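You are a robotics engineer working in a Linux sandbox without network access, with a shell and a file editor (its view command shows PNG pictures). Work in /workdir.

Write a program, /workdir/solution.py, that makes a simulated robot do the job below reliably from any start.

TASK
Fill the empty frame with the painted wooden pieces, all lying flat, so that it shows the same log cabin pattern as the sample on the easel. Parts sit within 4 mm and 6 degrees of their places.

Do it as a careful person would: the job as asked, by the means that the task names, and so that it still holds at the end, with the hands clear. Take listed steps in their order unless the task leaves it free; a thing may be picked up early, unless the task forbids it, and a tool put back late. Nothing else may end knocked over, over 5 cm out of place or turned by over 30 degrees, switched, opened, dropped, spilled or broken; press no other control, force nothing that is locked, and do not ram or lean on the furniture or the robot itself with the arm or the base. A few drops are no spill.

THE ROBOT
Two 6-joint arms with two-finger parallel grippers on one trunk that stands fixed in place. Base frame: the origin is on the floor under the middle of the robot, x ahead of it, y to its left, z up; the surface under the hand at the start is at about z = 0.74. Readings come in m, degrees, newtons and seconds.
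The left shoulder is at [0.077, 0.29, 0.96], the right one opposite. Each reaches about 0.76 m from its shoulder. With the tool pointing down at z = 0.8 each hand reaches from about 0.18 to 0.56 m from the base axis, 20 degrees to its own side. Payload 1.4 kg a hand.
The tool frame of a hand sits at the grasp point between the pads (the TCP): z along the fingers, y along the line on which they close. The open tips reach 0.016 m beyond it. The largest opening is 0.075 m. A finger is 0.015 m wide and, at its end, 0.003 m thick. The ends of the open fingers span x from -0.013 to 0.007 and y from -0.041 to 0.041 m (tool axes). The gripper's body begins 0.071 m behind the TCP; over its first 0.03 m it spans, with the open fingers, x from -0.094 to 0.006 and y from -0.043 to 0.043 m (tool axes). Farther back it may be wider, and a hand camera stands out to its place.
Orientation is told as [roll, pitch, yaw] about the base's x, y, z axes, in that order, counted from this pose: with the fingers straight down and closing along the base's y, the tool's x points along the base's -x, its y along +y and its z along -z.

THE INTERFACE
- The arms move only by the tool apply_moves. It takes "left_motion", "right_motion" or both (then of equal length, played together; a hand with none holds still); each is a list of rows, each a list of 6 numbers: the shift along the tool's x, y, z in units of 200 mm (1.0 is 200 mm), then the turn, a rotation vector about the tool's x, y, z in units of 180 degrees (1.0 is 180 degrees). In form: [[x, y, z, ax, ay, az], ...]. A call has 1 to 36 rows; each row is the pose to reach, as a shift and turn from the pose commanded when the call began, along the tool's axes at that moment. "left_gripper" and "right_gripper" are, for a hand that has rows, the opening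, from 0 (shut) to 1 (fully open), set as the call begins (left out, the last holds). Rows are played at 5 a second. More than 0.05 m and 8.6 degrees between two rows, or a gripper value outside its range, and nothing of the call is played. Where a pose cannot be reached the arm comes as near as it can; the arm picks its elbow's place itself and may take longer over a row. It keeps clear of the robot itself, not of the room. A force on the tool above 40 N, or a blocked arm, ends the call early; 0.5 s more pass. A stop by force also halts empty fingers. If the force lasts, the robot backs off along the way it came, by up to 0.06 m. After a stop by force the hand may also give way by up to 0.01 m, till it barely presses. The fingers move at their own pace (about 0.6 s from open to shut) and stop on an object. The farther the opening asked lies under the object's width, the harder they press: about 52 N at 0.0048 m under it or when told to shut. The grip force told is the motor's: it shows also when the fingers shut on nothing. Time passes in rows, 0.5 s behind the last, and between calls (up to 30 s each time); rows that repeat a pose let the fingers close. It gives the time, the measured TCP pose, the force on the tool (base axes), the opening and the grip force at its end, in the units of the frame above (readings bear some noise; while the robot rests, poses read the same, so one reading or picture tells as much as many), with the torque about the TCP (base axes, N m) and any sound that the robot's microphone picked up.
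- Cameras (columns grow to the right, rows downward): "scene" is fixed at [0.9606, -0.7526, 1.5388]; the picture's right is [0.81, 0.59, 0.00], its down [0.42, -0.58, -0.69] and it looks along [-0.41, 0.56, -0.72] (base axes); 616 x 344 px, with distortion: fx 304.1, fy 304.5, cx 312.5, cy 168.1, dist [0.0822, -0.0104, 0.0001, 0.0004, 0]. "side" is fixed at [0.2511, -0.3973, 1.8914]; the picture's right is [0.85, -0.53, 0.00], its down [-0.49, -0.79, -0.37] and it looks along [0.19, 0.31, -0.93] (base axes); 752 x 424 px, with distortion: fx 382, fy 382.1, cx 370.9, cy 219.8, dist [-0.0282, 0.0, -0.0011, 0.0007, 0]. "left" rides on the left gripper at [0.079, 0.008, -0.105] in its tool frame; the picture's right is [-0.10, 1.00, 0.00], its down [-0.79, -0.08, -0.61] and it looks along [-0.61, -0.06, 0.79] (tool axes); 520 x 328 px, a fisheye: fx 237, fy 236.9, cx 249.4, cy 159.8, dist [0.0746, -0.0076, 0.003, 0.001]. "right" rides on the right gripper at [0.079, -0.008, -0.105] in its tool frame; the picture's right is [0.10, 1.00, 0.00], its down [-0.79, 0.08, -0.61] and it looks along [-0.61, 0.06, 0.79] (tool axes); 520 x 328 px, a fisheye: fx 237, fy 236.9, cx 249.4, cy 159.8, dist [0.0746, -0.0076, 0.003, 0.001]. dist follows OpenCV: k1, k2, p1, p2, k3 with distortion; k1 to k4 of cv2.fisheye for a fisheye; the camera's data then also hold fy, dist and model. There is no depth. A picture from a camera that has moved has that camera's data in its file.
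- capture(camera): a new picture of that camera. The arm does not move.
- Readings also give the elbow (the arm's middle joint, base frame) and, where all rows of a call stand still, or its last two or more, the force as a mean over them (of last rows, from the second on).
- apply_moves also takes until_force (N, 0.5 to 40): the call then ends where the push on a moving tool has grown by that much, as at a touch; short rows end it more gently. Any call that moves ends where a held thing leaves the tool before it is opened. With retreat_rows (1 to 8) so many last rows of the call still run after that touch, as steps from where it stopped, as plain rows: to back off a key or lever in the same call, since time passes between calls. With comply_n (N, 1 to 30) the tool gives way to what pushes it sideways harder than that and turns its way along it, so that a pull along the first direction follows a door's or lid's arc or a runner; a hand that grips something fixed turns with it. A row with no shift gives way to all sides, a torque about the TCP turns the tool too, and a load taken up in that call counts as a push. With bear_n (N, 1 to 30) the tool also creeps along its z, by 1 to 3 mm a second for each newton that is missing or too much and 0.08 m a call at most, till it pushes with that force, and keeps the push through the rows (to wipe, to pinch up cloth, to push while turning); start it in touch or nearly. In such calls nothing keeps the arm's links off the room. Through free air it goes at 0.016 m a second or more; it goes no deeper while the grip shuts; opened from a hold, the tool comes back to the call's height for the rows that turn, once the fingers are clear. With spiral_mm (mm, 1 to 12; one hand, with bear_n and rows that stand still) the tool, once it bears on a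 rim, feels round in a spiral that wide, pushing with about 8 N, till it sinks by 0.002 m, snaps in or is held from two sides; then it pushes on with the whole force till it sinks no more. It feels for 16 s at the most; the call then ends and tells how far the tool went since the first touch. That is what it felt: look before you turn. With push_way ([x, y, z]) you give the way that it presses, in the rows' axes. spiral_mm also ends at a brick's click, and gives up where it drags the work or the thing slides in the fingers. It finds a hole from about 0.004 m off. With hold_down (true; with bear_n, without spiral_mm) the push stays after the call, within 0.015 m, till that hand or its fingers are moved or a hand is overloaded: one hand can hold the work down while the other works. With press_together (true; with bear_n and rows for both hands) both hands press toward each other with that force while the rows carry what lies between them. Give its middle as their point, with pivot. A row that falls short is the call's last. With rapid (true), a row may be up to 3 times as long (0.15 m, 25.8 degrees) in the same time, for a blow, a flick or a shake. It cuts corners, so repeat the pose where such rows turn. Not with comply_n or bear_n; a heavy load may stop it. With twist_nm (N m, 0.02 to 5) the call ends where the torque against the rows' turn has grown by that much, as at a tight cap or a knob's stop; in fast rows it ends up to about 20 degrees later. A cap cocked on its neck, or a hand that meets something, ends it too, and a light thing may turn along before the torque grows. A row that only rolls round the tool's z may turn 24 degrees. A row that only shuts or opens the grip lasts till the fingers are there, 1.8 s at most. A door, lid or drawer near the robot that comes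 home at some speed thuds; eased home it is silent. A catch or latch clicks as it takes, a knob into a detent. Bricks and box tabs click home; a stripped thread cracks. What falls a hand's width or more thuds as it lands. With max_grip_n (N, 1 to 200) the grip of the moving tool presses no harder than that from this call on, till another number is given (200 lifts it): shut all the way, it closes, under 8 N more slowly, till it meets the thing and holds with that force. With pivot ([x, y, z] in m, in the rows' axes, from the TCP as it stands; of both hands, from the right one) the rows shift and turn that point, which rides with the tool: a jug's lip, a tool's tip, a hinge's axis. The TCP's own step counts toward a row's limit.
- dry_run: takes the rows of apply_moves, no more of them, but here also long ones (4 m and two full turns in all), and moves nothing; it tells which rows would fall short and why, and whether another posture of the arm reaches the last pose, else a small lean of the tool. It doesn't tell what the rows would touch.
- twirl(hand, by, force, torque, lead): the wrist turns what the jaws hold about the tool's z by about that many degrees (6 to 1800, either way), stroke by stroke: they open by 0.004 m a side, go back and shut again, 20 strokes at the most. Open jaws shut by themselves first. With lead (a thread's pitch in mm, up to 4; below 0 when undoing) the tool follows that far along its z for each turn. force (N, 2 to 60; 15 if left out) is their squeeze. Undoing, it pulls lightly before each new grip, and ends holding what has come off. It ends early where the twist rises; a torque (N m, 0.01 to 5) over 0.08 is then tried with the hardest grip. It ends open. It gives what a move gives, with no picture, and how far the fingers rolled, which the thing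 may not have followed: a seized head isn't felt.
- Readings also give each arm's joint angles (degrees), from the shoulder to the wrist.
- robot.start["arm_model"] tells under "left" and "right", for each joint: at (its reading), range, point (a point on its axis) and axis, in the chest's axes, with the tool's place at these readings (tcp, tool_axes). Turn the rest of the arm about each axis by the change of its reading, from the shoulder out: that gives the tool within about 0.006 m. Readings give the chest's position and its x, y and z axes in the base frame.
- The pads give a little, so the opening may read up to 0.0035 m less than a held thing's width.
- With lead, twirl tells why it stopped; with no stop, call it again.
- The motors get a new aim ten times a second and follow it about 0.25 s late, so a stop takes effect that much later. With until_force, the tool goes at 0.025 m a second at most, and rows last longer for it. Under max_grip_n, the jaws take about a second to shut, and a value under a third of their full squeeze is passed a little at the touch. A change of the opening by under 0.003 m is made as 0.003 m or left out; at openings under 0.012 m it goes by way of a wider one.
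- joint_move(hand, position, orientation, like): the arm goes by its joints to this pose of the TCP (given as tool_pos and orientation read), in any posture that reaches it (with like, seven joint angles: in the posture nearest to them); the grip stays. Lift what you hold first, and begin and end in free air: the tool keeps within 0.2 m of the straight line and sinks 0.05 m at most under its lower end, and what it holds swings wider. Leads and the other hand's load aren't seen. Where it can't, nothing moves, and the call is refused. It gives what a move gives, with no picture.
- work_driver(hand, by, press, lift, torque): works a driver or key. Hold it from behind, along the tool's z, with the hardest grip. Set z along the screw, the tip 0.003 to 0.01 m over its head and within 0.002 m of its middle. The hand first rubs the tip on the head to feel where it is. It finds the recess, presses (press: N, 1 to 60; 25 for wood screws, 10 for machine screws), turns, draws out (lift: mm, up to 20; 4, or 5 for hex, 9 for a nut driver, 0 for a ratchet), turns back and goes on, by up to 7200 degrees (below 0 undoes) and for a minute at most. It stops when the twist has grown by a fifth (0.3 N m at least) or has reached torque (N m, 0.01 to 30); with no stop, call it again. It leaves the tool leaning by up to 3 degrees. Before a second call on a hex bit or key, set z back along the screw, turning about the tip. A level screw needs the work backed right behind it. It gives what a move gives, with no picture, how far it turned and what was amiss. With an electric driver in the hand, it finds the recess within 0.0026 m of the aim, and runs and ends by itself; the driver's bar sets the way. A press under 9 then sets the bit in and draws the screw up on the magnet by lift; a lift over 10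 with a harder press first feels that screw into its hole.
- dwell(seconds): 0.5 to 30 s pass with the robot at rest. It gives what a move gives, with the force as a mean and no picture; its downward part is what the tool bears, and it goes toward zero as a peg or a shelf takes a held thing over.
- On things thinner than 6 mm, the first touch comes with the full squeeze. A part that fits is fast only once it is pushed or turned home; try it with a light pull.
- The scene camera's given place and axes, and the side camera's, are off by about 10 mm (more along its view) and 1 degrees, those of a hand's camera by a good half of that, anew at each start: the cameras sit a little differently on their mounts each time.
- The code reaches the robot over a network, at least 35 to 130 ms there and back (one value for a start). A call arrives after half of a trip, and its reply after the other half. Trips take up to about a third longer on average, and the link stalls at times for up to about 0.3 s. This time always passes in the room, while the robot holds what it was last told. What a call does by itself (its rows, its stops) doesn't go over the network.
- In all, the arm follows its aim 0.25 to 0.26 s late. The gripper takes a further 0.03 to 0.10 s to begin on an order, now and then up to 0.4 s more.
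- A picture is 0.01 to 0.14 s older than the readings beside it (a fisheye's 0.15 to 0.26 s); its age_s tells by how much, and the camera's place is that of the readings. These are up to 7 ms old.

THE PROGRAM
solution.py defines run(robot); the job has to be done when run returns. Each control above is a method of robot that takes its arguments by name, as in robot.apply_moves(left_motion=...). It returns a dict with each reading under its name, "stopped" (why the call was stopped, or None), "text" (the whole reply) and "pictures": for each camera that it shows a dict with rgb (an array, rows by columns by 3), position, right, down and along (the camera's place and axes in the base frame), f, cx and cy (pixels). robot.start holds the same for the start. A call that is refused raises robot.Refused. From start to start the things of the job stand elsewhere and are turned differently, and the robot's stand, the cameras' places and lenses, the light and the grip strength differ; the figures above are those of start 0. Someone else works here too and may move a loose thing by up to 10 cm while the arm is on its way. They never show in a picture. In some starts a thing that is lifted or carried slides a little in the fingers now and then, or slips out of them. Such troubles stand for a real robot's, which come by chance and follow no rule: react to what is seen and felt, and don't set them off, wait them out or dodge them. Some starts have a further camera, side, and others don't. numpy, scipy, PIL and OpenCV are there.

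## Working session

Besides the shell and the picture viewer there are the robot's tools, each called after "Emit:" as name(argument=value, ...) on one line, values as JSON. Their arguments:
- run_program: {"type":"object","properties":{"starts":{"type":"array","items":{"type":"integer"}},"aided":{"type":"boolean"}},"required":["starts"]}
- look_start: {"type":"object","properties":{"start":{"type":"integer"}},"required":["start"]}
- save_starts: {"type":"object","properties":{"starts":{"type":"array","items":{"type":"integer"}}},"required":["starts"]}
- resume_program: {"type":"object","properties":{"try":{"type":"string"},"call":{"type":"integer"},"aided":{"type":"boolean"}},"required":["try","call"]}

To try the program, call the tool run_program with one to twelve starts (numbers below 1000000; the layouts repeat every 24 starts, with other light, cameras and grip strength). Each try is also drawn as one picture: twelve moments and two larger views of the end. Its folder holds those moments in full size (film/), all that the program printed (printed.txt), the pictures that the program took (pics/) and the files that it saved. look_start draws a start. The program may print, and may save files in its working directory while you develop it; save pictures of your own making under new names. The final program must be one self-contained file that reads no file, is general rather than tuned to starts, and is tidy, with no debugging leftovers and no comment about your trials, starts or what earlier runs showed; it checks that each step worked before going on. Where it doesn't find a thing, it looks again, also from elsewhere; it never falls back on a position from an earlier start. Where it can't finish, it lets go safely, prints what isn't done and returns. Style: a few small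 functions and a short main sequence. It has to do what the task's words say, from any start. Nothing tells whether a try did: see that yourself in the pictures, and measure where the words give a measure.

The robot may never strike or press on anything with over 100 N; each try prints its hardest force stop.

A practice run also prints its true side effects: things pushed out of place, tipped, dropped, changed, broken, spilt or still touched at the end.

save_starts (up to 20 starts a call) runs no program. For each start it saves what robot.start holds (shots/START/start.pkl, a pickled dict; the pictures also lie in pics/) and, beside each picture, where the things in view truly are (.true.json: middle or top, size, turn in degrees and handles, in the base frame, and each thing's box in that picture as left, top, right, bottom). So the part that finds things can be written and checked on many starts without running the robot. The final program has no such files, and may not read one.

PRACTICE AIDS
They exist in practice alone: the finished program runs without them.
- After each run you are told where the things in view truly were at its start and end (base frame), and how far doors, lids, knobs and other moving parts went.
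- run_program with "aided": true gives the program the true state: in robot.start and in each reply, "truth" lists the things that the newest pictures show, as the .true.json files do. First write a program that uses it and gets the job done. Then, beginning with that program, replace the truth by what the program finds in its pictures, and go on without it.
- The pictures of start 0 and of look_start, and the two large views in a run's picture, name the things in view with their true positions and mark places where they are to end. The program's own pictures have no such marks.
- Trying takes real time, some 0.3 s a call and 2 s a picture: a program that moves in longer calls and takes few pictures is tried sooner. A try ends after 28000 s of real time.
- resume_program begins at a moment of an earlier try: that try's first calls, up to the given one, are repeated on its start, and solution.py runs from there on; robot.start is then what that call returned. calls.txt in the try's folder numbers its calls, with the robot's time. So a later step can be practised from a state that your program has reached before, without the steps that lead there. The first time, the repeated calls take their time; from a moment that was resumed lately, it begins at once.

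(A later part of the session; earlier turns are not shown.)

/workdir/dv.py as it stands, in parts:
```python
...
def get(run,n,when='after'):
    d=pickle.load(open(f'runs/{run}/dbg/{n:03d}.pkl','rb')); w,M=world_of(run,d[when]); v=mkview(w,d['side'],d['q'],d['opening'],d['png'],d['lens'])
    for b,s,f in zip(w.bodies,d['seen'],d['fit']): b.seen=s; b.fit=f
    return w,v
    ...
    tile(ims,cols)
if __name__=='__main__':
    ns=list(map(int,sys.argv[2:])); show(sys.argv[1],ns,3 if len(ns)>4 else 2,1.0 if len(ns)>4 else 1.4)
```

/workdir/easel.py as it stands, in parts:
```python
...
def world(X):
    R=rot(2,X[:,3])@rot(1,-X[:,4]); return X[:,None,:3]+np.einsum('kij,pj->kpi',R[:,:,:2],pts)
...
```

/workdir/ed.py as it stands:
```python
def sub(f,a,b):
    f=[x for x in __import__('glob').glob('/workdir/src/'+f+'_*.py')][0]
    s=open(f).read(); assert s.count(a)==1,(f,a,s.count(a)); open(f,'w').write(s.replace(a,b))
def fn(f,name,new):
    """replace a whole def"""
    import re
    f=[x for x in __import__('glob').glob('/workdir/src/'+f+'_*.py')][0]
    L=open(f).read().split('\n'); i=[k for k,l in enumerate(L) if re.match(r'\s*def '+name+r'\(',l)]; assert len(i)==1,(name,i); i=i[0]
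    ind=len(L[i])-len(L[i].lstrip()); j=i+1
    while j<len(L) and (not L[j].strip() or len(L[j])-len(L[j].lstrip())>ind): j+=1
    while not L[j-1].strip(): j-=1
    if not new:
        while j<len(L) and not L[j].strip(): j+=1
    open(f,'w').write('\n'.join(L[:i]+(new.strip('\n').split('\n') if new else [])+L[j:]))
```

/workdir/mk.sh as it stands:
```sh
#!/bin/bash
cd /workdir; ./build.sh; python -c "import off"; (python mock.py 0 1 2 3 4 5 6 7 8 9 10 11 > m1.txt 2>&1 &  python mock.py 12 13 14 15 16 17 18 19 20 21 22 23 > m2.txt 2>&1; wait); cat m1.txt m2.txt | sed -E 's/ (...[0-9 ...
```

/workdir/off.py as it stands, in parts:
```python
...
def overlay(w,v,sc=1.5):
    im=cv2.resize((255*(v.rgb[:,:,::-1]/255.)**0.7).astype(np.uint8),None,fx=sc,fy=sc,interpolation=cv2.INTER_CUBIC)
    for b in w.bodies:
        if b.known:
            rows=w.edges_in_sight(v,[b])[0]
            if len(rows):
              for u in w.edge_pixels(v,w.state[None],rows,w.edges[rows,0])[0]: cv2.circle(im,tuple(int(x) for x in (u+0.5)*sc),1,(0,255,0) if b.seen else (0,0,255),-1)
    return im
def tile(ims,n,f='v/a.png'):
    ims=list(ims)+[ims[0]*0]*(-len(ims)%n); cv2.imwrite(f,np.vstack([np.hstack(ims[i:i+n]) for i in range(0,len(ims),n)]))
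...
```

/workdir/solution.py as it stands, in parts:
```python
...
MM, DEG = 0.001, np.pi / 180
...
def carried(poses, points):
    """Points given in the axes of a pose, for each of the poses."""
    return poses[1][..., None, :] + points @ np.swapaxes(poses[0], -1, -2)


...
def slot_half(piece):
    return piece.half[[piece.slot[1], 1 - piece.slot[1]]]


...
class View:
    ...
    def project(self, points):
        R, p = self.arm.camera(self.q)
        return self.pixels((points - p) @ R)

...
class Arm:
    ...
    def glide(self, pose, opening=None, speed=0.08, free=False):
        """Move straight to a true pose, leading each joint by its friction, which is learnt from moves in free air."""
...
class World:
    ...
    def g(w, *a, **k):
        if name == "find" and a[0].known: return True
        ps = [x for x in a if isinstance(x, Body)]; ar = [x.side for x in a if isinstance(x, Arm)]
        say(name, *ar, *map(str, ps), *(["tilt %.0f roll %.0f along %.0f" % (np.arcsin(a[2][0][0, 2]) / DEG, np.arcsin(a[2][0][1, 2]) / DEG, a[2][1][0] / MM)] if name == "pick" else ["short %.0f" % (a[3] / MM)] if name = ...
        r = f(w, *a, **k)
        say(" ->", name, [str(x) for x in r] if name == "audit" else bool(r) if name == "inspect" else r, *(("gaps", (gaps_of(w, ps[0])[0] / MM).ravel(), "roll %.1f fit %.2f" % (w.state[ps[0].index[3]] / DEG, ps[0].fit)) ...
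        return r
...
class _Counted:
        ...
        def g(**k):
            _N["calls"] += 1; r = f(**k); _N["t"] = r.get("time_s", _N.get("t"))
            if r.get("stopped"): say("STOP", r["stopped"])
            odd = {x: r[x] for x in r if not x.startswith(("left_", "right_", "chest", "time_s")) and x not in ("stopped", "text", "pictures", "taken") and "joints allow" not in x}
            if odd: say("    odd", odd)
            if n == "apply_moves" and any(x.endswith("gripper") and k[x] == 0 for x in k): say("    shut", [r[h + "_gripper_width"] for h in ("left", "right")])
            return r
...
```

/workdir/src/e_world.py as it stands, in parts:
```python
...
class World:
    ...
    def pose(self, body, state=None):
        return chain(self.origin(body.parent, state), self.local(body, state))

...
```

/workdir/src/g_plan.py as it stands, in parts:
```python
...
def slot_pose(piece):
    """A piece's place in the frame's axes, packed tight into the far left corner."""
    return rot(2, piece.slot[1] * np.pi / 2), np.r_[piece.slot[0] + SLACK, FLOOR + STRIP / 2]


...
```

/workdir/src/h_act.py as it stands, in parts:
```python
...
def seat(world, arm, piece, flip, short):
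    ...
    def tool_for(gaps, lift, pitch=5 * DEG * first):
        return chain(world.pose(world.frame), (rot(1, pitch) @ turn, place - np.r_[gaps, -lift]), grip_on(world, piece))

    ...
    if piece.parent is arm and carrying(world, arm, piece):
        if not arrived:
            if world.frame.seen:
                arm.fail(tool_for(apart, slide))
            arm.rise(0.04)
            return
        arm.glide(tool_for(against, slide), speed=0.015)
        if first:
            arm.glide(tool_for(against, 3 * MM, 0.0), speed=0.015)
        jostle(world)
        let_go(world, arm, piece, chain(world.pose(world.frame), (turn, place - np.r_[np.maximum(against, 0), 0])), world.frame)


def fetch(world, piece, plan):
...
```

```bash
cd /workdir && ls -la . | head -40; ls src src_bak_r028 | head -30; wc -l src/*.py solution.py; ls runs/029_start57/dbg | wc -l; ls runs/030_start57/dbg; find runs -type f | sed 's/.*\///' | sed -E 's/[0-9]+/N/g' | sort | uniq -c | sort -rn | head; grep -n "slope\|6.5" src/g_plan.py; ls shots | head -3; ls shots/0; du -sh runs
```

```text
total 32320
drwxr-xr-x 13 agent agent     4096 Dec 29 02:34 .
drwxr-xr-x 22 root  root      4096 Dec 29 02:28 ..
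-rw-r--r--  1 agent agent 15802817 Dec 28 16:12 D.pkl
-rw-r--r--  1 agent agent      509 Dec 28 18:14 a2.py
-rw-r--r--  1 agent agent      613 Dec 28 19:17 a3.py
-rw-r--r--  1 agent agent     1233 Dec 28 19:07 a4.py
-rw-r--r--  1 agent agent    33960 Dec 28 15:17 all_truth.txt
-rw-r--r--  1 agent agent      195 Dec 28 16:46 blind.py
-rwxr-xr-x  1 agent agent      175 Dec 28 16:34 build.sh
-rw-r--r--  1 agent agent     3217 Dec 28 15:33 cal0.py
-rw-r--r--  1 agent agent     2810 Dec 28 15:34 cal1.py
-rw-r--r--  1 agent agent     1313 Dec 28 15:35 cal2.py
-rw-r--r--  1 agent agent     2607 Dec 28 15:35 cal3.py
-rw-r--r--  1 agent agent     2002 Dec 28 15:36 cal4.py
-rw-r--r--  1 agent agent  2194556 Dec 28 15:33 cal_005_start0_right.pkl
-rw-r--r--  1 agent agent  2307924 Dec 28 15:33 cal_005_start24_right.pkl
-rw-r--r--  1 agent agent  2151426 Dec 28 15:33 cal_005_start48_right.pkl
-rw-r--r--  1 agent agent  1977698 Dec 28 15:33 cal_006_start0_left.pkl
-rw-r--r--  1 agent agent  2953942 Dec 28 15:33 cal_006_start0_right.pkl
-rw-r--r--  1 agent agent  2023214 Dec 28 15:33 cal_006_start24_left.pkl
-rw-r--r--  1 agent agent  2948701 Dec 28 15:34 cal_006_start24_right.pkl
-rw-r--r--  1 agent agent     5025 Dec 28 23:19 dev_tail.py
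-rw-r--r--  1 agent agent     1700 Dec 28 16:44 dv.py
-rw-r--r--  1 agent agent     4739 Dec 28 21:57 e1.py
-rw-r--r--  1 agent agent     2095 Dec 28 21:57 e2.py
-rw-r--r--  1 agent agent     2450 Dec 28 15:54 easel.py
-rw-r--r--  1 agent agent     1850 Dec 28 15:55 easels.pkl
-rw-r--r--  1 agent agent      777 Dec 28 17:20 ed.py
-rwxr-xr-x  1 agent agent     2512 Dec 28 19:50 ev.sh
-rw-r--r--  1 agent agent     1945 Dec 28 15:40 fr1.py
-rw-r--r--  1 agent agent      794 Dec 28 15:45 fr2.py
-rw-r--r--  1 agent agent      707 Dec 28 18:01 g1.py
-rw-r--r--  1 agent agent     1235 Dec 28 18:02 g2.py
-rw-r--r--  1 agent agent   125061 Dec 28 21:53 id.pkl
-rw-r--r--  1 agent agent     2699 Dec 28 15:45 kin.py
-rw-r--r--  1 agent agent    45322 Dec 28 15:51 layouts.pkl
-rwxr-xr-x  1 agent agent      168 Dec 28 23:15 lg.sh
-rw-r--r--  1 agent agent      326 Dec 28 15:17 lib_truth.py
-rw-r--r--  1 agent agent    83449 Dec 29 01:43 m.py
src:
a_base.py
b_things.py
c_view.py
d_arm.py
e_world.py
f_survey.py
g_plan.py
h_act.py

src_bak_r028:
   126 src/a_base.py
   106 src/b_things.py
   121 src/c_view.py
   150 src/d_arm.py
   306 src/e_world.py
   220 src/f_survey.py
   246 src/g_plan.py
   406 src/h_act.py
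  1791 solution.py
  3472 total
0
   3630 N.pkl
     56 solution.py
     56 printed.txt
     56 film.png
     47 calls.txt
     28 log.txt
     22 map.pkl
     21 glides.pkl
     13 log.pkl
      4 xN.pkl
145:    lean, turn, height = grid(np.array([0, 12, 24, 34, 44, 52, 60]) * DEG, np.arange(0, 360, 45) * DEG, np.array([5, 6.5, 9, 13.5]) * MM).T
153:        slope = (ahead.max(1) - (finger_sections(0.0)[:, 0].reshape(-1, 3) @ (way @ R).T).max(0)) / (STRIP - height)
157:        # A finger that slopes over the piece would pin it down, and a high push would roll one that is not flat.
158:        cost = 4 * slope**2 + height / (0.02 if piece.play is LYING else 0.003) + 0.6 * abs(np.sin(2 * turn))
0
1
10
pics
start.pkl
2.1G	runs
```

```bash
cd /workdir && cp src/*.py src_bak_r028/ && mv src_bak_r028 src_bak_r030; for r in runs/02[5-9]_* runs/03*; do echo -n "${r:5}:$(ls $r | grep -c .)/$(ls $r/dbg 2>/dev/null | wc -l) "; done; echo; ls *.py *.sh | tr '\n' ' '; echo; ls shots | tr '\n' ' '; export OMP_NUM_THREADS=1; python -c "import off; print('ok')"; df -h /workdir | tail -1
```

```text
025_start1:6/0 026_start0:7/911 026_start1:7/826 026_start15:7/161 026_start21:7/195 026_start4:7/185 026_start6:7/210 027_start0:1/0 027_start1:1/0 027_start10:1/0 027_start11:1/0 027_start12:1/0 027_start14:1/0 027_start15:1/0 027_start23:1/0 027_start7:1/0 027_start8:1/0 028_start11:1/0 028_start16:1/0 028_start17:1/0 028_start19:1/0 028_start22:1/0 028_start26:1/0 028_start27:1/0 028_start29:1/0 028_start33:1/0 028_start37:1/0 028_start42:1/0 028_start44:1/0 029_start49:1/0 029_start50:1/0 029_start51:1/0 029_start52:1/0 029_start53:1/0 029_start54:1/0 029_start57:1/0 029_start61:1/0 029_start63:1/0 029_start68:1/0 029_start69:1/0 029_start72:1/0 030_start57:1/0 
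a2.py a3.py a4.py blind.py build.sh cal0.py cal1.py cal2.py cal3.py cal4.py dev_tail.py dv.py e1.py e2.py easel.py ed.py ev.sh fr1.py fr2.py g1.py g2.py kin.py lg.sh lib_truth.py m.py mk.sh mock.py off.py plot.py q1.py q2.py reach.py rp.py rv.py solution.py surv.py t1.py t10.py t11.py t12.py t13.py t14.py t15.py t16.py t17.py t2.py t3.py t4.py t5.py t6.py t7.py t8.py t9.py teal.py tri.py tri2.py vis0.py x1.py x2.py x3.py x4.py 
0 1 10 11 12 13 14 15 16 17 18 19 2 20 21 22 23 3 4 5 6 7 8 9 ok
/dev/vda        252G  3.7G   78G   5% /
```

```bash
cd /workdir && export OMP_NUM_THREADS=1 OPENBLAS_NUM_THREADS=1; sed -n '/^# ---- resume from a logged look/,$p' solution.py > x5.py; sed -i '1i\\' x5.py; wc -l x5.py; grep -c "pause" src/h_act.py; grep -c "body.fit < 0.6)" src/e_world.py; grep -c "R\[across, 1:\]" src/g_plan.py; tail -n 50 src/h_act.py | grep -n "world.lose"; 
cat > fin.py <<'P'
import glob,sys,cv2,numpy as np,os,re
ims=[]
for run in sorted(glob.glob('runs/'+sys.argv[1]+'_*')):
    fs=sorted((f for f in glob.glob(run+'/pics/*.png') if re.search('_(left|right)',f)),key=lambda f:int(os.path.basename(f).split('_')[0]))
    im=cv2.imread(fs[-1])[:260,80:440].copy(); cv2.putText(im,run[5:],(4,250),0,.55,(255,255,0),2); ims.append(im)
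ims+=[ims[0]*0]*(-len(ims)%4); cv2.imwrite('v/a.png',np.vstack([np.hstack(ims[i:i+4]) for i in range(0,len(ims),4)]))
P
cat > zoom.py <<'P'
from dv import *
# zoom.py RUN pieceIdx sx sy looks... : crop round a point of a piece's slot (frame axes, shares of its half size)
def zoom(run,k,sx,sy,ns,half=45,sc=3,cols=6,dots=True):
    ims=[]
    for n in ns:
        w,v=get(run,n); p=w.pieces[k]
        pt=carried(w.pose(w.frame),(slot_pose(p)[1]+np.r_[slot_half(p)*[sx,sy],9*MM])[None]); u=v.project(pt)[0]
        im=overlay(w,v,sc) if dots else cv2.resize((255*(v.rgb[:,:,::-1]/255.)**0.6).astype(np.uint8),None,fx=sc,fy=sc,interpolation=cv2.INTER_CUBIC)
        im=cv2.getRectSubPix(im,(2*half*sc,2*half*sc),tuple(map(float,u*sc)))
        cv2.putText(im,str(n),(4,18),0,.6,(255,255,0),2); ims.append(im)
    return ims
if __name__=='__main__':
    run,k,sx,sy=sys.argv[1],int(sys.argv[2]),float(sys.argv[3]),float(sys.argv[4]); ns=list(map(int,sys.argv[5:]))
    tile(zoom(run,k,sx,sy,ns,dots=False),6)
P
cat > st.py <<'P'
import glob,re,sys
num=lambda s:[float(x) for x in re.findall(r'-?\d+\.\d*',s)]
name=sys.argv[2]; prev=sys.argv[3]
for run in sorted(glob.glob('runs/'+sys.argv[1]+'_*')):
    L=[l for l in open(run+'/log.txt') if ' odd ' not in l]
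    cur=None; g=None
    for i,l in enumerate(L):
        m=re.search(r'\] lay (\w+) piece of (\d+)',l)
        if m: cur=m[1]+m[2]
        if cur==prev and '-> lay True' in l: g=num(l[l.index('gaps'):])
        if cur==name and '-> seat' in l and 'gaps' in l:
            gl=[x for x in L[i-9:i] if 'glide' in x]; v,u=(num(s[s.index('glide'):]) for s in gl[-4:-2])
            ex=next(x for x in L[i:] if '-> examine' in x); e=num(ex[ex.index('gaps'):]) if 'gaps' in ex else [9]*8
            print(run[5:8],run.split('start')[1].ljust(3),'prev x%.1f y%.1f,%.1f'%(g[0],g[1],g[4]),'miss %.1f,%.1f,%.1f then %.1f,%.1f,%.1f'%(*v[3:6],*u[3:6]),'->','x%.1f,%.1f y%.1f,%.1f'%(e[0],e[3],e[1],e[4]),'' if abs(e[2])+abs(e[5])<1 else 'UP z%.0f,%.0f r%.0f'%(-e[2],-e[5],e[6])); break
P
python - <<'P'
from ed import *
sub('h','''            arm.glide(tool_for(against, 3 * MM, 0.0), speed=0.015)
''','''            arm.glide(tool_for(against, 3 * MM, 0.0), speed=0.015)
        elif piece in world.in_order[-2:]:
            # The last two drop in beside the wall only if all that lies before them is packed tight.
            arm.glide(tool_for(against - 4 * MM * np.eye(2)[1 - piece.slot[1]], slide), speed=0.015)
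''')
P
./mk.sh | cut -c1-120; cp src/*.py src_bak_r030/
```

```text
33 x5.py
4
1
1
18:                world.lose(piece)
0 t981 cpu10 cre144:~-40/0RS pin108:~40/17RS tea162:~-50/0RS
1 t1147 cpu16 tea180:~0/-22RS cre144:RS110nnn pin108:S90nnn yel72:S70nn whi36:S50nn tea162:~0/-12S
2 t1064 cpu13 cre144:S50nn pur144:~-20/11RS pin108:S30n red36:~0/50R<4>S gre54:~0/12RS
3 t853 cpu10 red36:~-0/-40RS tea162:~-20/-11S
4 t906 cpu9 red36:~0/30S
5 t939 cpu12 pin108:~-50/8RS gre72:~-50/0RS red36:~0/30S whi54:~10/-12RS cre162:~-40/0RSn
6 t1299 cpu22 cre144:(52)d~40/9RS70nn pur144:~-50/0RS pin108:~-40/0RS40n yel72:RS20n yel90:(44)d~-20/-11RS
7 t1143 cpu17 cre144:S50nn pin108:RS30n whi36:~50/0RS blu90:(60)d~-30/19S
8 t1165 cpu24 cre144:S100nnn pin108:S90nnn blu108:~50/0RS yel72:S40n whi36:RS20n pur126:~40/17RS
9 t1237 cpu25 tea180:~-40/-17RS cre144:S100nnn pin108:~0/-12RS60nn blu108:(52)d~40/9RS yel72:~10/-12S70nn whi36:~10/12RS
10 t842 cpu11 pin108:~30/19<2>S
11 t1190 cpu24 cre144:S90nnn pin108:RS60nn yel72:S50nn whi36:RS30n red36:~-0/-40RS whi54:(44)dS cre162:~-40/0RSn
12 t1051 cpu13 cre144:S50nn pin108:S40n blu108:~40/0RS gre72:~10/-12RS red36:~-0/-20S yel90:~0/-12RS
13 t986 cpu10 cre144:S50nn pur126:(44)d~-40/0RS
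14 t1205 cpu14 cre144:RS70nn pur144:~-10/-12RS pin108:S60nn yel72:RS40n whi36:S20n yel90:~-20/-11RS
15 t912 cpu9 cre144:~50/-8RS gre72:(60)d~-50/0RS red36:~-0/-30S whi54:~-40/0RS gre54:(44)dS blu90:~-50/14RS
16 t1195 cpu20 cre144:S80nn pin108:~40/9RS60nn yel72:S40n gre72:~-10/-12RS whi36:~-50/0RS20n pur126:~-40/0RS
17 t1011 cpu13 cre144:S40n pin126:~20/11RS tea162:~0/-12S
18 t1005 cpu13 blu108:~-10/-12RS whi36:(52)d~-50/-8RS red36:~0/40RS whi54:~0/-22S
19 t955 cpu13 cre144:~-50/-8RS30n gre72:~-50/0RS
20 t1324 cpu28 cre144:S130nnnn pin108:S110nnn yel72:RS90nnn whi36:~-50/0RS80nn
21 t844 cpu11 blu108:~0/12S red36:~-0/-20S tea162:~-20/-11S
22 t1003 cpu12 blu90:~-20/-21S pin126:~-0/-22RS
23 t1103 cpu13 tea180:<-10>RS red36:~-0/-50RS whi54:~50/0RS tea162:~-40/0RS
```

Emit:
run_program(starts=[69,57,50,72,61,63,54])

```text
start 69: the program ran to its end; ended at 846 s after 529 calls; force stops 0; side effects: none; picture: runs/031_start69/film.png
truly, at the start (base frame, m): empty frame middle [0.405, -0.079, 0.747], turned -3.0 degrees; red wooden square middle [0.601, -0.176, 0.749], turned 117.0 degrees; white wooden strip middle [0.459, -0.227, 0.749], turned 157.0 degrees; white wooden strip middle [0.532, 0.177, 0.749], turned -64.0 degrees; green wooden strip middle [0.57, 0.384, 0.749], turned 160.0 degrees; green wooden strip middle [0.543, 0.273, 0.749], turned -169.0 degrees; yellow wooden strip middle [0.62, 0.072, 0.749], turned 160.0 degrees; yellow wooden strip middle [0.235, -0.301, 0.749], turned -65.0 degrees; blue wooden strip middle [0.657, 0.194, 0.749], turned -1.0 degrees; blue wooden strip middle [0.623, -0.331, 0.749], turned -76.0 degrees; pink wooden strip middle [0.451, -0.373, 0.749], turned 10.0 degrees; pink wooden strip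 middle [0.297, -0.612, 0.749], turned -159.0 degrees; purple wooden strip middle [0.361, 0.122, 0.749], turned 70.0 degrees; purple wooden strip middle [0.484, -0.447, 0.749], turned 9.0 degrees; cream wooden strip middle [0.324, 0.37, 0.749], turned -154.0 degrees; cream wooden strip middle [0.367, -0.309, 0.749], turned 13.0 degrees
truly, at the end (base frame, m): empty frame middle [0.406, -0.078, 0.747], turned -3.0 degrees; red wooden square middle [0.407, -0.077, 0.755], turned 87.0 degrees; white wooden strip middle [0.434, -0.079, 0.755], turned -93.0 degrees; white wooden strip middle [0.415, -0.105, 0.755], turned -3.0 degrees; green wooden strip middle [0.38, -0.085, 0.755], turned 87.0 degrees; green wooden strip middle [0.408, -0.05, 0.755], turned 177.0 degrees; yellow wooden strip middle [0.452, -0.08, 0.755], turned 87.0 degrees; yellow wooden strip middle [0.413, -0.123, 0.755], turned -3.0 degrees; blue wooden strip middle [0.361, -0.084, 0.755], turned -93.0 degrees; blue wooden strip middle [0.409, -0.032, 0.755], turned -3.0 degrees; pink wooden strip middle [0.47, -0.08, 0.755], turned 87.0 degrees; pink wooden strip middle [0.412, -0.14, 0.755], turned 177.0 degrees; purple wooden strip middle [0.343, -0.083, 0.755], turned 87.0 degrees; purple wooden strip middle [0.409, -0.014, 0.755], turned -3.0 degrees; cream wooden strip middle [0.488, -0.082, 0.755], turned -93.0 degrees; cream wooden strip middle [0.411, -0.158, 0.755], turned -3.0 degrees

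start 57: the program ran to its end; ended at 1323 s after 678 calls; force stops 0; side effects: none; picture: runs/031_start57/film.png
truly, at the start (base frame, m): empty frame middle [0.55, -0.001, 0.747], turned -91.0 degrees; red wooden square middle [0.374, 0.049, 0.749], turned 144.0 degrees; white wooden strip middle [0.632, -0.154, 0.749], turned -47.0 degrees; white wooden strip middle [0.542, 0.505, 0.749], turned -32.0 degrees; green wooden strip middle [0.468, 0.265, 0.749], turned 150.0 degrees; green wooden strip middle [0.513, 0.164, 0.749], turned -96.0 degrees; yellow wooden strip middle [0.647, 0.208, 0.749], turned 56.0 degrees; yellow wooden strip middle [0.357, -0.365, 0.749], turned -58.0 degrees; blue wooden strip middle [0.423, 0.526, 0.749], turned -107.0 degrees; blue wooden strip middle [0.755, -0.24, 0.749], turned -80.0 degrees; pink wooden strip middle [0.594, -0.316, 0.749], turned 81.0 degrees; pink wooden strip middle [0.476, -0.386, 0.749], turned -81.0 degrees; purple wooden strip middle [0.349, 0.348, 0.749], turned 89.0 degrees; purple wooden strip middle [0.525, -0.338, 0.749], turned -96.0 degrees; cream wooden strip middle [0.54, 0.445, 0.749], turned 1.0 degrees; cream wooden strip middle [0.467, -0.185, 0.749], turned -162.0 degrees
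truly, at the end (base frame, m): empty frame middle [0.551, 0.002, 0.747], turned -91.0 degrees; red wooden square middle [0.552, 0.003, 0.755], turned 179.0 degrees; white wooden strip middle [0.579, 0.003, 0.755], turned -91.0 degrees; white wooden strip middle [0.561, -0.024, 0.755], turned -1.0 degrees; green wooden strip middle [0.525, -0.005, 0.755], turned 89.0 degrees; green wooden strip middle [0.553, 0.031, 0.755], turned -1.0 degrees; yellow wooden strip middle [0.597, 0.003, 0.755], turned -91.0 degrees; yellow wooden strip middle [0.56, -0.041, 0.755], turned -1.0 degrees; blue wooden strip middle [0.507, -0.005, 0.755], turned 89.0 degrees; blue wooden strip middle [0.553, 0.048, 0.755], turned 179.0 degrees; pink wooden strip middle [0.615, 0.002, 0.755], turned 89.0 degrees; pink wooden strip middle [0.559, -0.06, 0.755], turned -1.0 degrees; purple wooden strip middle [0.489, -0.004, 0.755], turned -91.0 degrees; purple wooden strip middle [0.553, 0.066, 0.755], turned 179.0 degrees; cream wooden strip middle [0.633, 0.002, 0.755], turned -91.0 degrees; cream wooden strip middle [0.559, -0.078, 0.755], turned 179.0 degrees

start 50: the program ran to its end; ended at 1072 s after 574 calls; force stops 0; side effects: none; picture: runs/031_start50/film.png
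truly, at the start (base frame, m): empty frame middle [0.529, 0.042, 0.747], turned -88.0 degrees; red wooden square middle [0.707, 0.439, 0.749], turned -52.0 degrees; white wooden strip middle [0.281, -0.157, 0.749], turned -87.0 degrees; white wooden strip middle [0.606, 0.289, 0.749], turned -19.0 degrees; green wooden strip middle [0.589, 0.504, 0.749], turned -64.0 degrees; green wooden strip middle [0.615, 0.437, 0.749], turned -8.0 degrees; yellow wooden strip middle [0.51, 0.334, 0.749], turned -158.0 degrees; yellow wooden strip middle [0.299, -0.271, 0.749], turned 139.0 degrees; blue wooden strip middle [0.359, 0.545, 0.749], turned -90.0 degrees; blue wooden strip middle [0.308, -0.05, 0.749], turned -18.0 degrees; pink wooden strip middle [0.286, 0.074, 0.749], turned 132.0 degrees; pink wooden strip middle [0.581, -0.418, 0.749], turned -36.0 degrees; purple wooden strip middle [0.27, 0.31, 0.749], turned -108.0 degrees; purple wooden strip middle [0.644, -0.231, 0.749], turned -110.0 degrees; cream wooden strip middle [0.455, 0.45, 0.749], turned 119.0 degrees; cream wooden strip middle [0.47, -0.162, 0.749], turned -45.0 degrees
truly, at the end (base frame, m): empty frame middle [0.53, 0.042, 0.747], turned -88.0 degrees; red wooden square middle [0.531, 0.044, 0.755], turned -88.0 degrees; white wooden strip middle [0.558, 0.044, 0.755], turned -88.0 degrees; white wooden strip middle [0.541, 0.017, 0.755], turned 2.0 degrees; green wooden strip middle [0.504, 0.034, 0.755], turned 92.0 degrees; green wooden strip middle [0.53, 0.071, 0.755], turned 2.0 degrees; yellow wooden strip middle [0.576, 0.045, 0.755], turned -88.0 degrees; yellow wooden strip middle [0.542, -0.001, 0.755], turned -178.0 degrees; blue wooden strip middle [0.487, 0.033, 0.755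], turned 92.0 degrees; blue wooden strip middle [0.529, 0.089, 0.755], turned 2.0 degrees; pink wooden strip middle [0.594, 0.045, 0.755], turned -88.0 degrees; pink wooden strip middle [0.542, -0.019, 0.755], turned 2.0 degrees; purple wooden strip middle [0.468, 0.032, 0.755], turned 92.0 degrees; purple wooden strip middle [0.529, 0.106, 0.755], turned 2.0 degrees; cream wooden strip middle [0.612, 0.046, 0.755], turned 92.0 degrees; cream wooden strip middle [0.542, -0.038, 0.755], turned 2.0 degrees

start 72: the program ran to its end; ended at 1128 s after 660 calls; force stops 0; side effects: none; picture: runs/031_start72/film.png
truly, at the start (base frame, m): empty frame middle [0.483, -0.151, 0.747], turned 179.0 degrees; red wooden square middle [0.427, 0.007, 0.749], turned -127.0 degrees; white wooden strip middle [0.558, -0.508, 0.749], turned -44.0 degrees; white wooden strip middle [0.505, 0.035, 0.749], turned -19.0 degrees; green wooden strip middle [0.294, 0.014, 0.749], turned 48.0 degrees; green wooden strip middle [0.46, 0.349, 0.749], turned -97.0 degrees; yellow wooden strip middle [0.327, 0.178, 0.749], turned -20.0 degrees; yellow wooden strip middle [0.526, -0.399, 0.749], turned -106.0 degrees; blue wooden strip middle [0.605, 0.385, 0.749], turned 80.0 degrees; blue wooden strip middle [0.424, -0.347, 0.749], turned 69.0 degrees; pink wooden strip middle [0.691, -0.086, 0.749], turned -43.0 degrees; pink wooden strip middle [0.547, -0.611, 0.749], turned 128.0 degrees; purple wooden strip middle [0.548, 0.163, 0.749], turned 116.0 degrees; purple wooden strip middle [0.692, -0.181, 0.749], turned -9.0 degrees; cream wooden strip middle [0.69, 0.155, 0.749], turned -153.0 degrees; cream wooden strip middle [0.57, -0.3, 0.749], turned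 -6.0 degrees
truly, at the end (base frame, m): empty frame middle [0.49, -0.141, 0.747], turned 178.0 degrees; red wooden square middle [0.492, -0.14, 0.755], turned -92.0 degrees; white wooden strip middle [0.519, -0.141, 0.755], turned 88.0 degrees; white wooden strip middle [0.5, -0.167, 0.755], turned -2.0 degrees; green wooden strip middle [0.465, -0.148, 0.755], turned 88.0 degrees; green wooden strip middle [0.493, -0.113, 0.755], turned -2.0 degrees; yellow wooden strip middle [0.537, -0.141, 0.755], turned -92.0 degrees; yellow wooden strip middle [0.499, -0.185, 0.755], turned 178.0 degrees; blue wooden strip middle [0.447, -0.147, 0.755], turned -93.0 degrees; blue wooden strip middle [0.493, -0.095, 0.755], turned -2.0 degrees; pink wooden strip middle [0.555, -0.142, 0.755], turned -92.0 degrees; pink wooden strip middle [0.498, -0.203, 0.755], turned 178.0 degrees; purple wooden strip middle [0.428, -0.147, 0.755], turned 88.0 degrees; purple wooden strip middle [0.494, -0.077, 0.755], turned -2.0 degrees; cream wooden strip middle [0.573, -0.143, 0.755], turned -92.0 degrees; cream wooden strip middle [0.498, -0.222, 0.755], turned -2.0 degrees

start 61: the program ran to its end; ended at 971 s after 543 calls; force stops 0; side effects: none; picture: runs/031_start61/film.png
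truly, at the start (base frame, m): empty frame middle [0.51, -0.07, 0.747], turned -90.0 degrees; red wooden square middle [0.399, 0.356, 0.749], turned 124.0 degrees; white wooden strip middle [0.44, -0.573, 0.749], turned 152.0 degrees; white wooden strip middle [0.488, 0.146, 0.749], turned -38.0 degrees; green wooden strip middle [0.289, 0.15, 0.749], turned 64.0 degrees; green wooden strip middle [0.627, 0.361, 0.749], turned -32.0 degrees; yellow wooden strip middle [0.293, 0.061, 0.749], turned -124.0 degrees; yellow wooden strip middle [0.532, -0.511, 0.749], turned 14.0 degrees; blue wooden strip middle [0.451, 0.271, 0.749], turned -127.0 degrees; blue wooden strip middle [0.349, -0.27, 0.749], turned 41.0 degrees; pink wooden strip middle [0.362, -0.401, 0.749], turned 143.0 degrees; pink wooden strip middle [0.572, -0.443, 0.749], turned 12.0 degrees; purple wooden strip middle [0.719, 0.125, 0.749], turned -129.0 degrees; purple wooden strip middle [0.534, -0.301, 0.749], turned -18.0 degrees; cream wooden strip middle [0.463, 0.075, 0.749], turned -3.0 degrees; cream wooden strip middle [0.716, -0.254, 0.749], turned 171.0 degrees
truly, at the end (base frame, m): empty frame middle [0.51, -0.07, 0.747], turned -90.0 degrees; red wooden square middle [0.512, -0.068, 0.755], turned 0.0 degrees; white wooden strip middle [0.539, -0.068, 0.755], turned -90.0 degrees; white wooden strip middle [0.521, -0.095, 0.755], turned 180.0 degrees; green wooden strip middle [0.485, -0.077, 0.755], turned 90.0 degrees; green wooden strip middle [0.511, -0.041, 0.755], turned 0.0 degrees; yellow wooden strip middle [0.557, -0.068, 0.755], turned -90.0 degrees; yellow wooden strip middle [0.52, -0.113, 0.755], turned 0.0 degrees; blue wooden strip middle [0.466, -0.077,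 0.755], turned 90.0 degrees; blue wooden strip middle [0.512, -0.023, 0.755], turned 0.0 degrees; pink wooden strip middle [0.574, -0.069, 0.755], turned 90.0 degrees; pink wooden strip middle [0.52, -0.131, 0.755], turned 0.0 degrees; purple wooden strip middle [0.448, -0.077, 0.755], turned 90.0 degrees; purple wooden strip middle [0.511, -0.005, 0.755], turned 0.0 degrees; cream wooden strip middle [0.592, -0.068, 0.755], turned 90.0 degrees; cream wooden strip middle [0.52, -0.149, 0.755], turned 180.0 degrees

start 63: the program ran to its end; ended at 957 s after 579 calls; force stops 0; side effects: none; picture: runs/031_start63/film.png
truly, at the start (base frame, m): empty frame middle [0.437, -0.395, 0.747], turned -134.0 degrees; red wooden square middle [0.617, -0.239, 0.749], turned 132.0 degrees; white wooden strip middle [0.312, -0.263, 0.749], turned 21.0 degrees; white wooden strip middle [0.623, -0.067, 0.749], turned 163.0 degrees; green wooden strip middle [0.718, -0.373, 0.749], turned -115.0 degrees; green wooden strip middle [0.762, -0.099, 0.749], turned -114.0 degrees; yellow wooden strip middle [0.493, -0.154, 0.749], turned -42.0 degrees; yellow wooden strip middle [0.389, -0.561, 0.749], turned 144.0 degrees; blue wooden strip middle [0.74, -0.041, 0.749], turned -124.0 degrees; blue wooden strip middle [0.132, -0.673, 0.749], turned 83.0 degrees; pink wooden strip middle [0.104, -0.485, 0.749], turned 27.0 degrees; pink wooden strip middle [0.187, -0.806, 0.749], turned -84.0 degrees; purple wooden strip middle [0.363, -0.071, 0.749], turned 163.0 degrees; purple wooden strip middle [0.199, -0.556, 0.749], turned -61.0 degrees; cream wooden strip middle [0.763, -0.222, 0.749], turned 47.0 degrees; cream wooden strip middle [0.24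, -0.496, 0.749], turned -42.0 degrees
truly, at the end (base frame, m): empty frame middle [0.443, -0.393, 0.747], turned -135.0 degrees; red wooden square middle [0.446, -0.393, 0.755], turned 45.0 degrees; white wooden strip middle [0.464, -0.413, 0.755], turned 45.0 degrees; white wooden strip middle [0.432, -0.419, 0.755], turned 135.0 degrees; green wooden strip middle [0.42, -0.381, 0.755], turned 45.0 degrees; green wooden strip middle [0.464, -0.374, 0.755], turned 135.0 degrees; yellow wooden strip middle [0.477, -0.425, 0.755], turned 45.0 degrees; yellow wooden strip middle [0.42, -0.432, 0.755], turned 135.0 degrees; blue wooden strip middle [0.407, -0.368, 0.755], turned -135.0 degrees; blue wooden strip middle [0.477, -0.361, 0.755], turned 135.0 degrees; pink wooden strip middle [0.49, -0.438, 0.755], turned -135.0 degrees; pink wooden strip middle [0.407, -0.444, 0.755], turned -45.0 degrees; purple wooden strip middle [0.394, -0.355, 0.755], turned -135.0 degrees; purple wooden strip middle [0.489, -0.348, 0.755], turned -45.0 degrees; cream wooden strip middle [0.502, -0.45, 0.755], turned 45.0 degrees; cream wooden strip middle [0.394, -0.457, 0.755], turned -45.0 degrees

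start 54: the program ran to its end; ended at 1531 s after 811 calls; force stops 0; side effects: none; picture: runs/031_start54/film.png
truly, at the start (base frame, m): empty frame middle [0.544, -0.066, 0.747], turned -90.0 degrees; red wooden square middle [0.54, 0.106, 0.749], turned 154.0 degrees; white wooden strip middle [0.461, -0.204, 0.749], turned -36.0 degrees; white wooden strip middle [0.616, 0.201, 0.749], turned -122.0 degrees; green wooden strip middle [0.406, 0.349, 0.749], turned 174.0 degrees; green wooden strip middle [0.664, 0.341, 0.749], turned 16.0 degrees; yellow wooden strip middle [0.424, 0.112, 0.749], turned 140.0 degrees; yellow wooden strip middle [0.729, -0.338, 0.749], turned 102.0 degrees; blue wooden strip middle [0.516, 0.256, 0.749], turned -15.0 degrees; blue wooden strip middle [0.394, -0.102, 0.749], turned 102.0 degrees; pink wooden strip middle [0.719, -0.203, 0.749], turned 175.0 degrees; pink wooden strip middle [0.573, -0.469, 0.749], turned 6.0 degrees; purple wooden strip middle [0.526, 0.422, 0.749], turned 127.0 degrees; purple wooden strip middle [0.765, -0.442, 0.749], turned 167.0 degrees; cream wooden strip middle [0.748, 0.242, 0.749], turned -89.0 degrees; cream wooden strip middle [0.537, -0.321, 0.749], turned 11.0 degrees
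truly, at the end (base frame, m): empty frame middle [0.545, -0.056, 0.747], turned -92.0 degrees; red wooden square middle [0.547, -0.055, 0.755], turned 178.0 degrees; white wooden strip middle [0.574, -0.056, 0.755], turned -92.0 degrees; white wooden strip middle [0.555, -0.082, 0.755], turned -2.0 degrees; green wooden strip middle [0.52, -0.063, 0.755], turned 88.0 degrees; green wooden strip middle [0.548, -0.028, 0.755], turned -2.0 degrees; yellow wooden strip middle [0.592, -0.057, 0.755], turned 88.0 degrees; yellow wooden strip middle [0.554, -0.1, 0.755], turned 178.0 degrees; blue wooden strip middle [0.502, -0.062, 0.755], turned -92.0 degrees; blue wooden strip middle [0.548, -0.01, 0.755], turned -2.0 degrees; pink wooden strip middle [0.61, -0.057, 0.755], turned -92.0 degrees; pink wooden strip middle [0.553, -0.118, 0.755], turned -2.0 degrees; purple wooden strip middle [0.483, -0.062, 0.755], turned 88.0 degrees; purple wooden strip middle [0.549, 0.008, 0.755], turned -2.0 degrees; cream wooden strip middle [0.627, -0.058, 0.755], turned -92.0 degrees; cream wooden strip middle [0.553, -0.137, 0.755], turned -2.0 degrees
```

```bash
cd /workdir && export OMP_NUM_THREADS=1 OPENBLAS_NUM_THREADS=1; python fin.py 031; N=1 ./ev.sh 031 | cut -c1-1700; python st.py 031 teal162 cream162
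```

```text
031_start50 l7 cre144: Pl(-20,0,4) S50[49,49;3,3] nl24x+45[13,10;3,3] nl34x+20[-1,-2;4,4]>[-1,-1;4,4] nr34y+12. | l143 cre162: Pr(-10,0,47) S[6,6;1,1] nr24x+14.>[6,6;1,2] nr24x+14.>[5,5;0,2] nr24x+14. | audit [] {end t 1071.7 cpu 107}
031_start54 l7 cre144: shovel52x-65? Pl(-20,-21,69)!11 Pl(-20,-21,69) S130[131,129;2,2 z3,4 r1] nr12x+45[92,93;6,6] nr24x+45[58,58;6,6] nr24x+45[19,21;3,4] nr34x+29[-0,-1;3,3]>[0,-1;4,4] nr34y+14. | l47 pin108: Pr(-40,0,55) R Pr(-20,0,22) S50[51,51;3,3] nr24x+45[13,16;2,2] nr24x+23[4,-0;2,2]>[3,-0;2,2] nr24x+11[0,-1;2,2] | l69 blu108: Pr(20,0,-31) {STOP stopped in row 7 (right hand): the held thing left the tool; the commanded pose is no}!71 find@71 Pr(20,0,-31) S[2,2;5,3]>[2,2;5,4] nr24y+12. | l83 yel72: Pl(0,0,0)!84 Pl(0,0,9) R Pr(20,0,-22) S30[30,30;1,1] nr24x+37. | l99 gre72: Pl(30,0,-24) S[6,6;4,4]>[7,7;4,4] nr24y+12[6,6;-1,1] nr34x+14[-2,-2;-0,1]>. | l157 yel90: shover44x-64? Pr(-40,-9,46) R Pr(-10,0,38) S[6,6;4,6]>[7,7;5,7] nr24y+13[5,5;-1,1]>[6,6;-1,1] nr24x+14.>[3,3;-1,1] nr24x+11. | l185 blu90: Pl(-30,0,33) S {STOP stopped in row 5 (left hand): the held thing left the tool; the commanded pose is now}? find@188 Pl(30,0,-33) S. | l196 pin126: Pr(10,0,-47) S[-6,-6;3,4 z9,16 r3] Pr(20,0,5) S[1,1;3,4] nr24y+11. | l213 pur126: Pl(-20,0,49) S {STOP stopped in row 6 (left hand): the held thing left the tool; the commanded pose is now}? find@216 Pl(-20,0,49) S. | audit [] {end t 1531.2 cpu 165}
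031_start57 l12 cre144: Pl(30,0,-42) S90[91,91;2,2] nr24x+45[53,60;1,1] nr34x+45[22,20;0,0] nr34x+30. | l35 pin108: Pr(20,0,-31)!37 Pr(30,0,-6) S80[76,76;2,2] nl24x+45[41,36;2,2] nl34x+45[-1,2;1,1]>[-1,3;1,1] nl34x+11. | l54 blu108: shover52x-64? shover44x-64? Pr(-20,-21,20) R Pl(20,0,-13) S. | l73 yel72: Pl(10,-12,-21) S50[51,50;4,4] nr24x+45[13,16;4,4] nr34x+22[2,-1;4,4] nr34y+12[-0,-2;1,1]>. | l112 red36: Pr(-30,0,6) S[2,2;4,4]>[4,4;4,3] nr24y+11[4,4;1,1]>[4,4;1,2] nr24x+12. | l155 pin126: Pr(-10,0,47)!157 find@157 Pr(-10,0,47) S.>[2,2;0,1] nr0x+10. | audit [] {end t 1323.1 cpu 131}
031_start61 l7 cre144: Pr(-20,0,49) S50[52,50;5,5] nr24x+45[12,18;3,3] nr24x+24[3,-0;3,3]>[4,-0;4,4] nr24x+12[0,-0;4,4]>[-0,-0;3,3] nr24y+12. | l82 whi54: Pl(0,0,9) R Pr(10,0,-11)!89 Pr(10,0,-11) S. | l124 pur126: shovel52x-62? Pl(30,-19,-43) S[-0,0;2,2 z5,-2 r1]>. | audit [] {end t 971.4 cpu 99}
031_start63 l48 gre72: shover60x-25? shover60x-24? find@53 shover60x-34? shover60x-36? shover60x-56? Pr(40,-17,-37) R Pr(0,0,0) S. | l75 whi36: find@75 Pr(0,0,0) S. | l98 whi54: Pr(-30,0,15) S[1,1;3,3]>[2,2;3,3] nr0y+10[2,2;-1,1]>[3,3;-0,1] nr0x+11. | l113 gre54: shover44x-49? Pr(20,-11,-24) S[3,4;0,0]>[4,4;0,0] nr0x+11. | audit [] {end t 956.8 cpu 108}
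031_start69 l7 cre144: Pl(0,0,0) {note swap cream144}!9 Pr(0,0,-9) {note swap cream144}!11 Pl(0,0,0) {note swap cream144}!13 Pr(0,0,-9) {note swap cream144}!15 shovel0y+25? Pl(0,0,0) R {note swap cream144} Pr(0,0,-9) {note swap cream144}!26 Pr(0,0,-9) S[-0,-0;0,0 z4,0 r1]>. | l61 gre72: Pl(0,0,-27) S.>[0,0;1,2] nr0y+9. | l141 tea162: Pr(-10,-12,51)!143 find@143 Pr(-20,0,-5) S. | audit [] {end t 846.0 cpu 95}
031_start72 l28 pur144: Pr(-30,0,51) S[2,2;4,4]>[3,3;4,4] nr0y+12[2,2;1,2]>[3,3;1,1] nl24x+11. | l45 pin108: Pr(-30,-19,53) R Pr(0,0,-9) S[4,4;2,2]>[4,4;3,3] nr0x+12[2,2;2,3]>[2,2;2,2] | l151 pin126: Pr(-20,0,22) S[1,1;5,4]>[2,2;5,4] nr0y+12[3,3;1,2]>[2,2;2,3] nr0y+10. | l173 cre162: Pr(-10,0,11) S[5,5;0,1]>[5,5;1,2] nr24x+13[-1,-1;0,3 z-1,6 r0]>. | audit [] {end t 1127.8 cpu 135}
031 50  prev x1.0 y0.5,1.6 miss -2.5,-1.8,-0.6 then -4.8,-3.7,-1.3 -> x0.2,1.6 y1.1,1.1 
031 54  prev x-0.1 y-0.0,1.9 miss -3.2,-2.2,-0.7 then -4.4,-4.3,-1.6 -> x0.4,1.2 y0.5,0.5 
031 57  prev x-0.1 y1.3,0.8 miss -3.0,-0.5,-1.2 then -5.0,-3.0,-1.6 -> x0.5,0.3 y0.1,0.1 
031 61  prev x1.8 y-0.5,1.5 miss -2.7,-2.6,-1.1 then -5.0,-3.3,-1.7 -> x0.1,0.1 y0.6,0.6 
031 63  prev x1.6 y-0.2,-0.0 miss -3.2,0.8,-1.3 then -5.6,1.4,-0.9 -> x-0.3,1.3 y0.4,0.4 
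031 69  prev x1.4 y0.2,1.0 miss -2.5,-3.1,0.4 then -5.2,-3.9,-0.4 -> x0.4,1.2 y0.5,0.5 
031 72  prev x-0.4 y1.0,0.9 miss -2.8,-0.2,-1.6 then -4.8,-2.5,-1.5 -> x0.8,0.8 y0.6,0.6 
```

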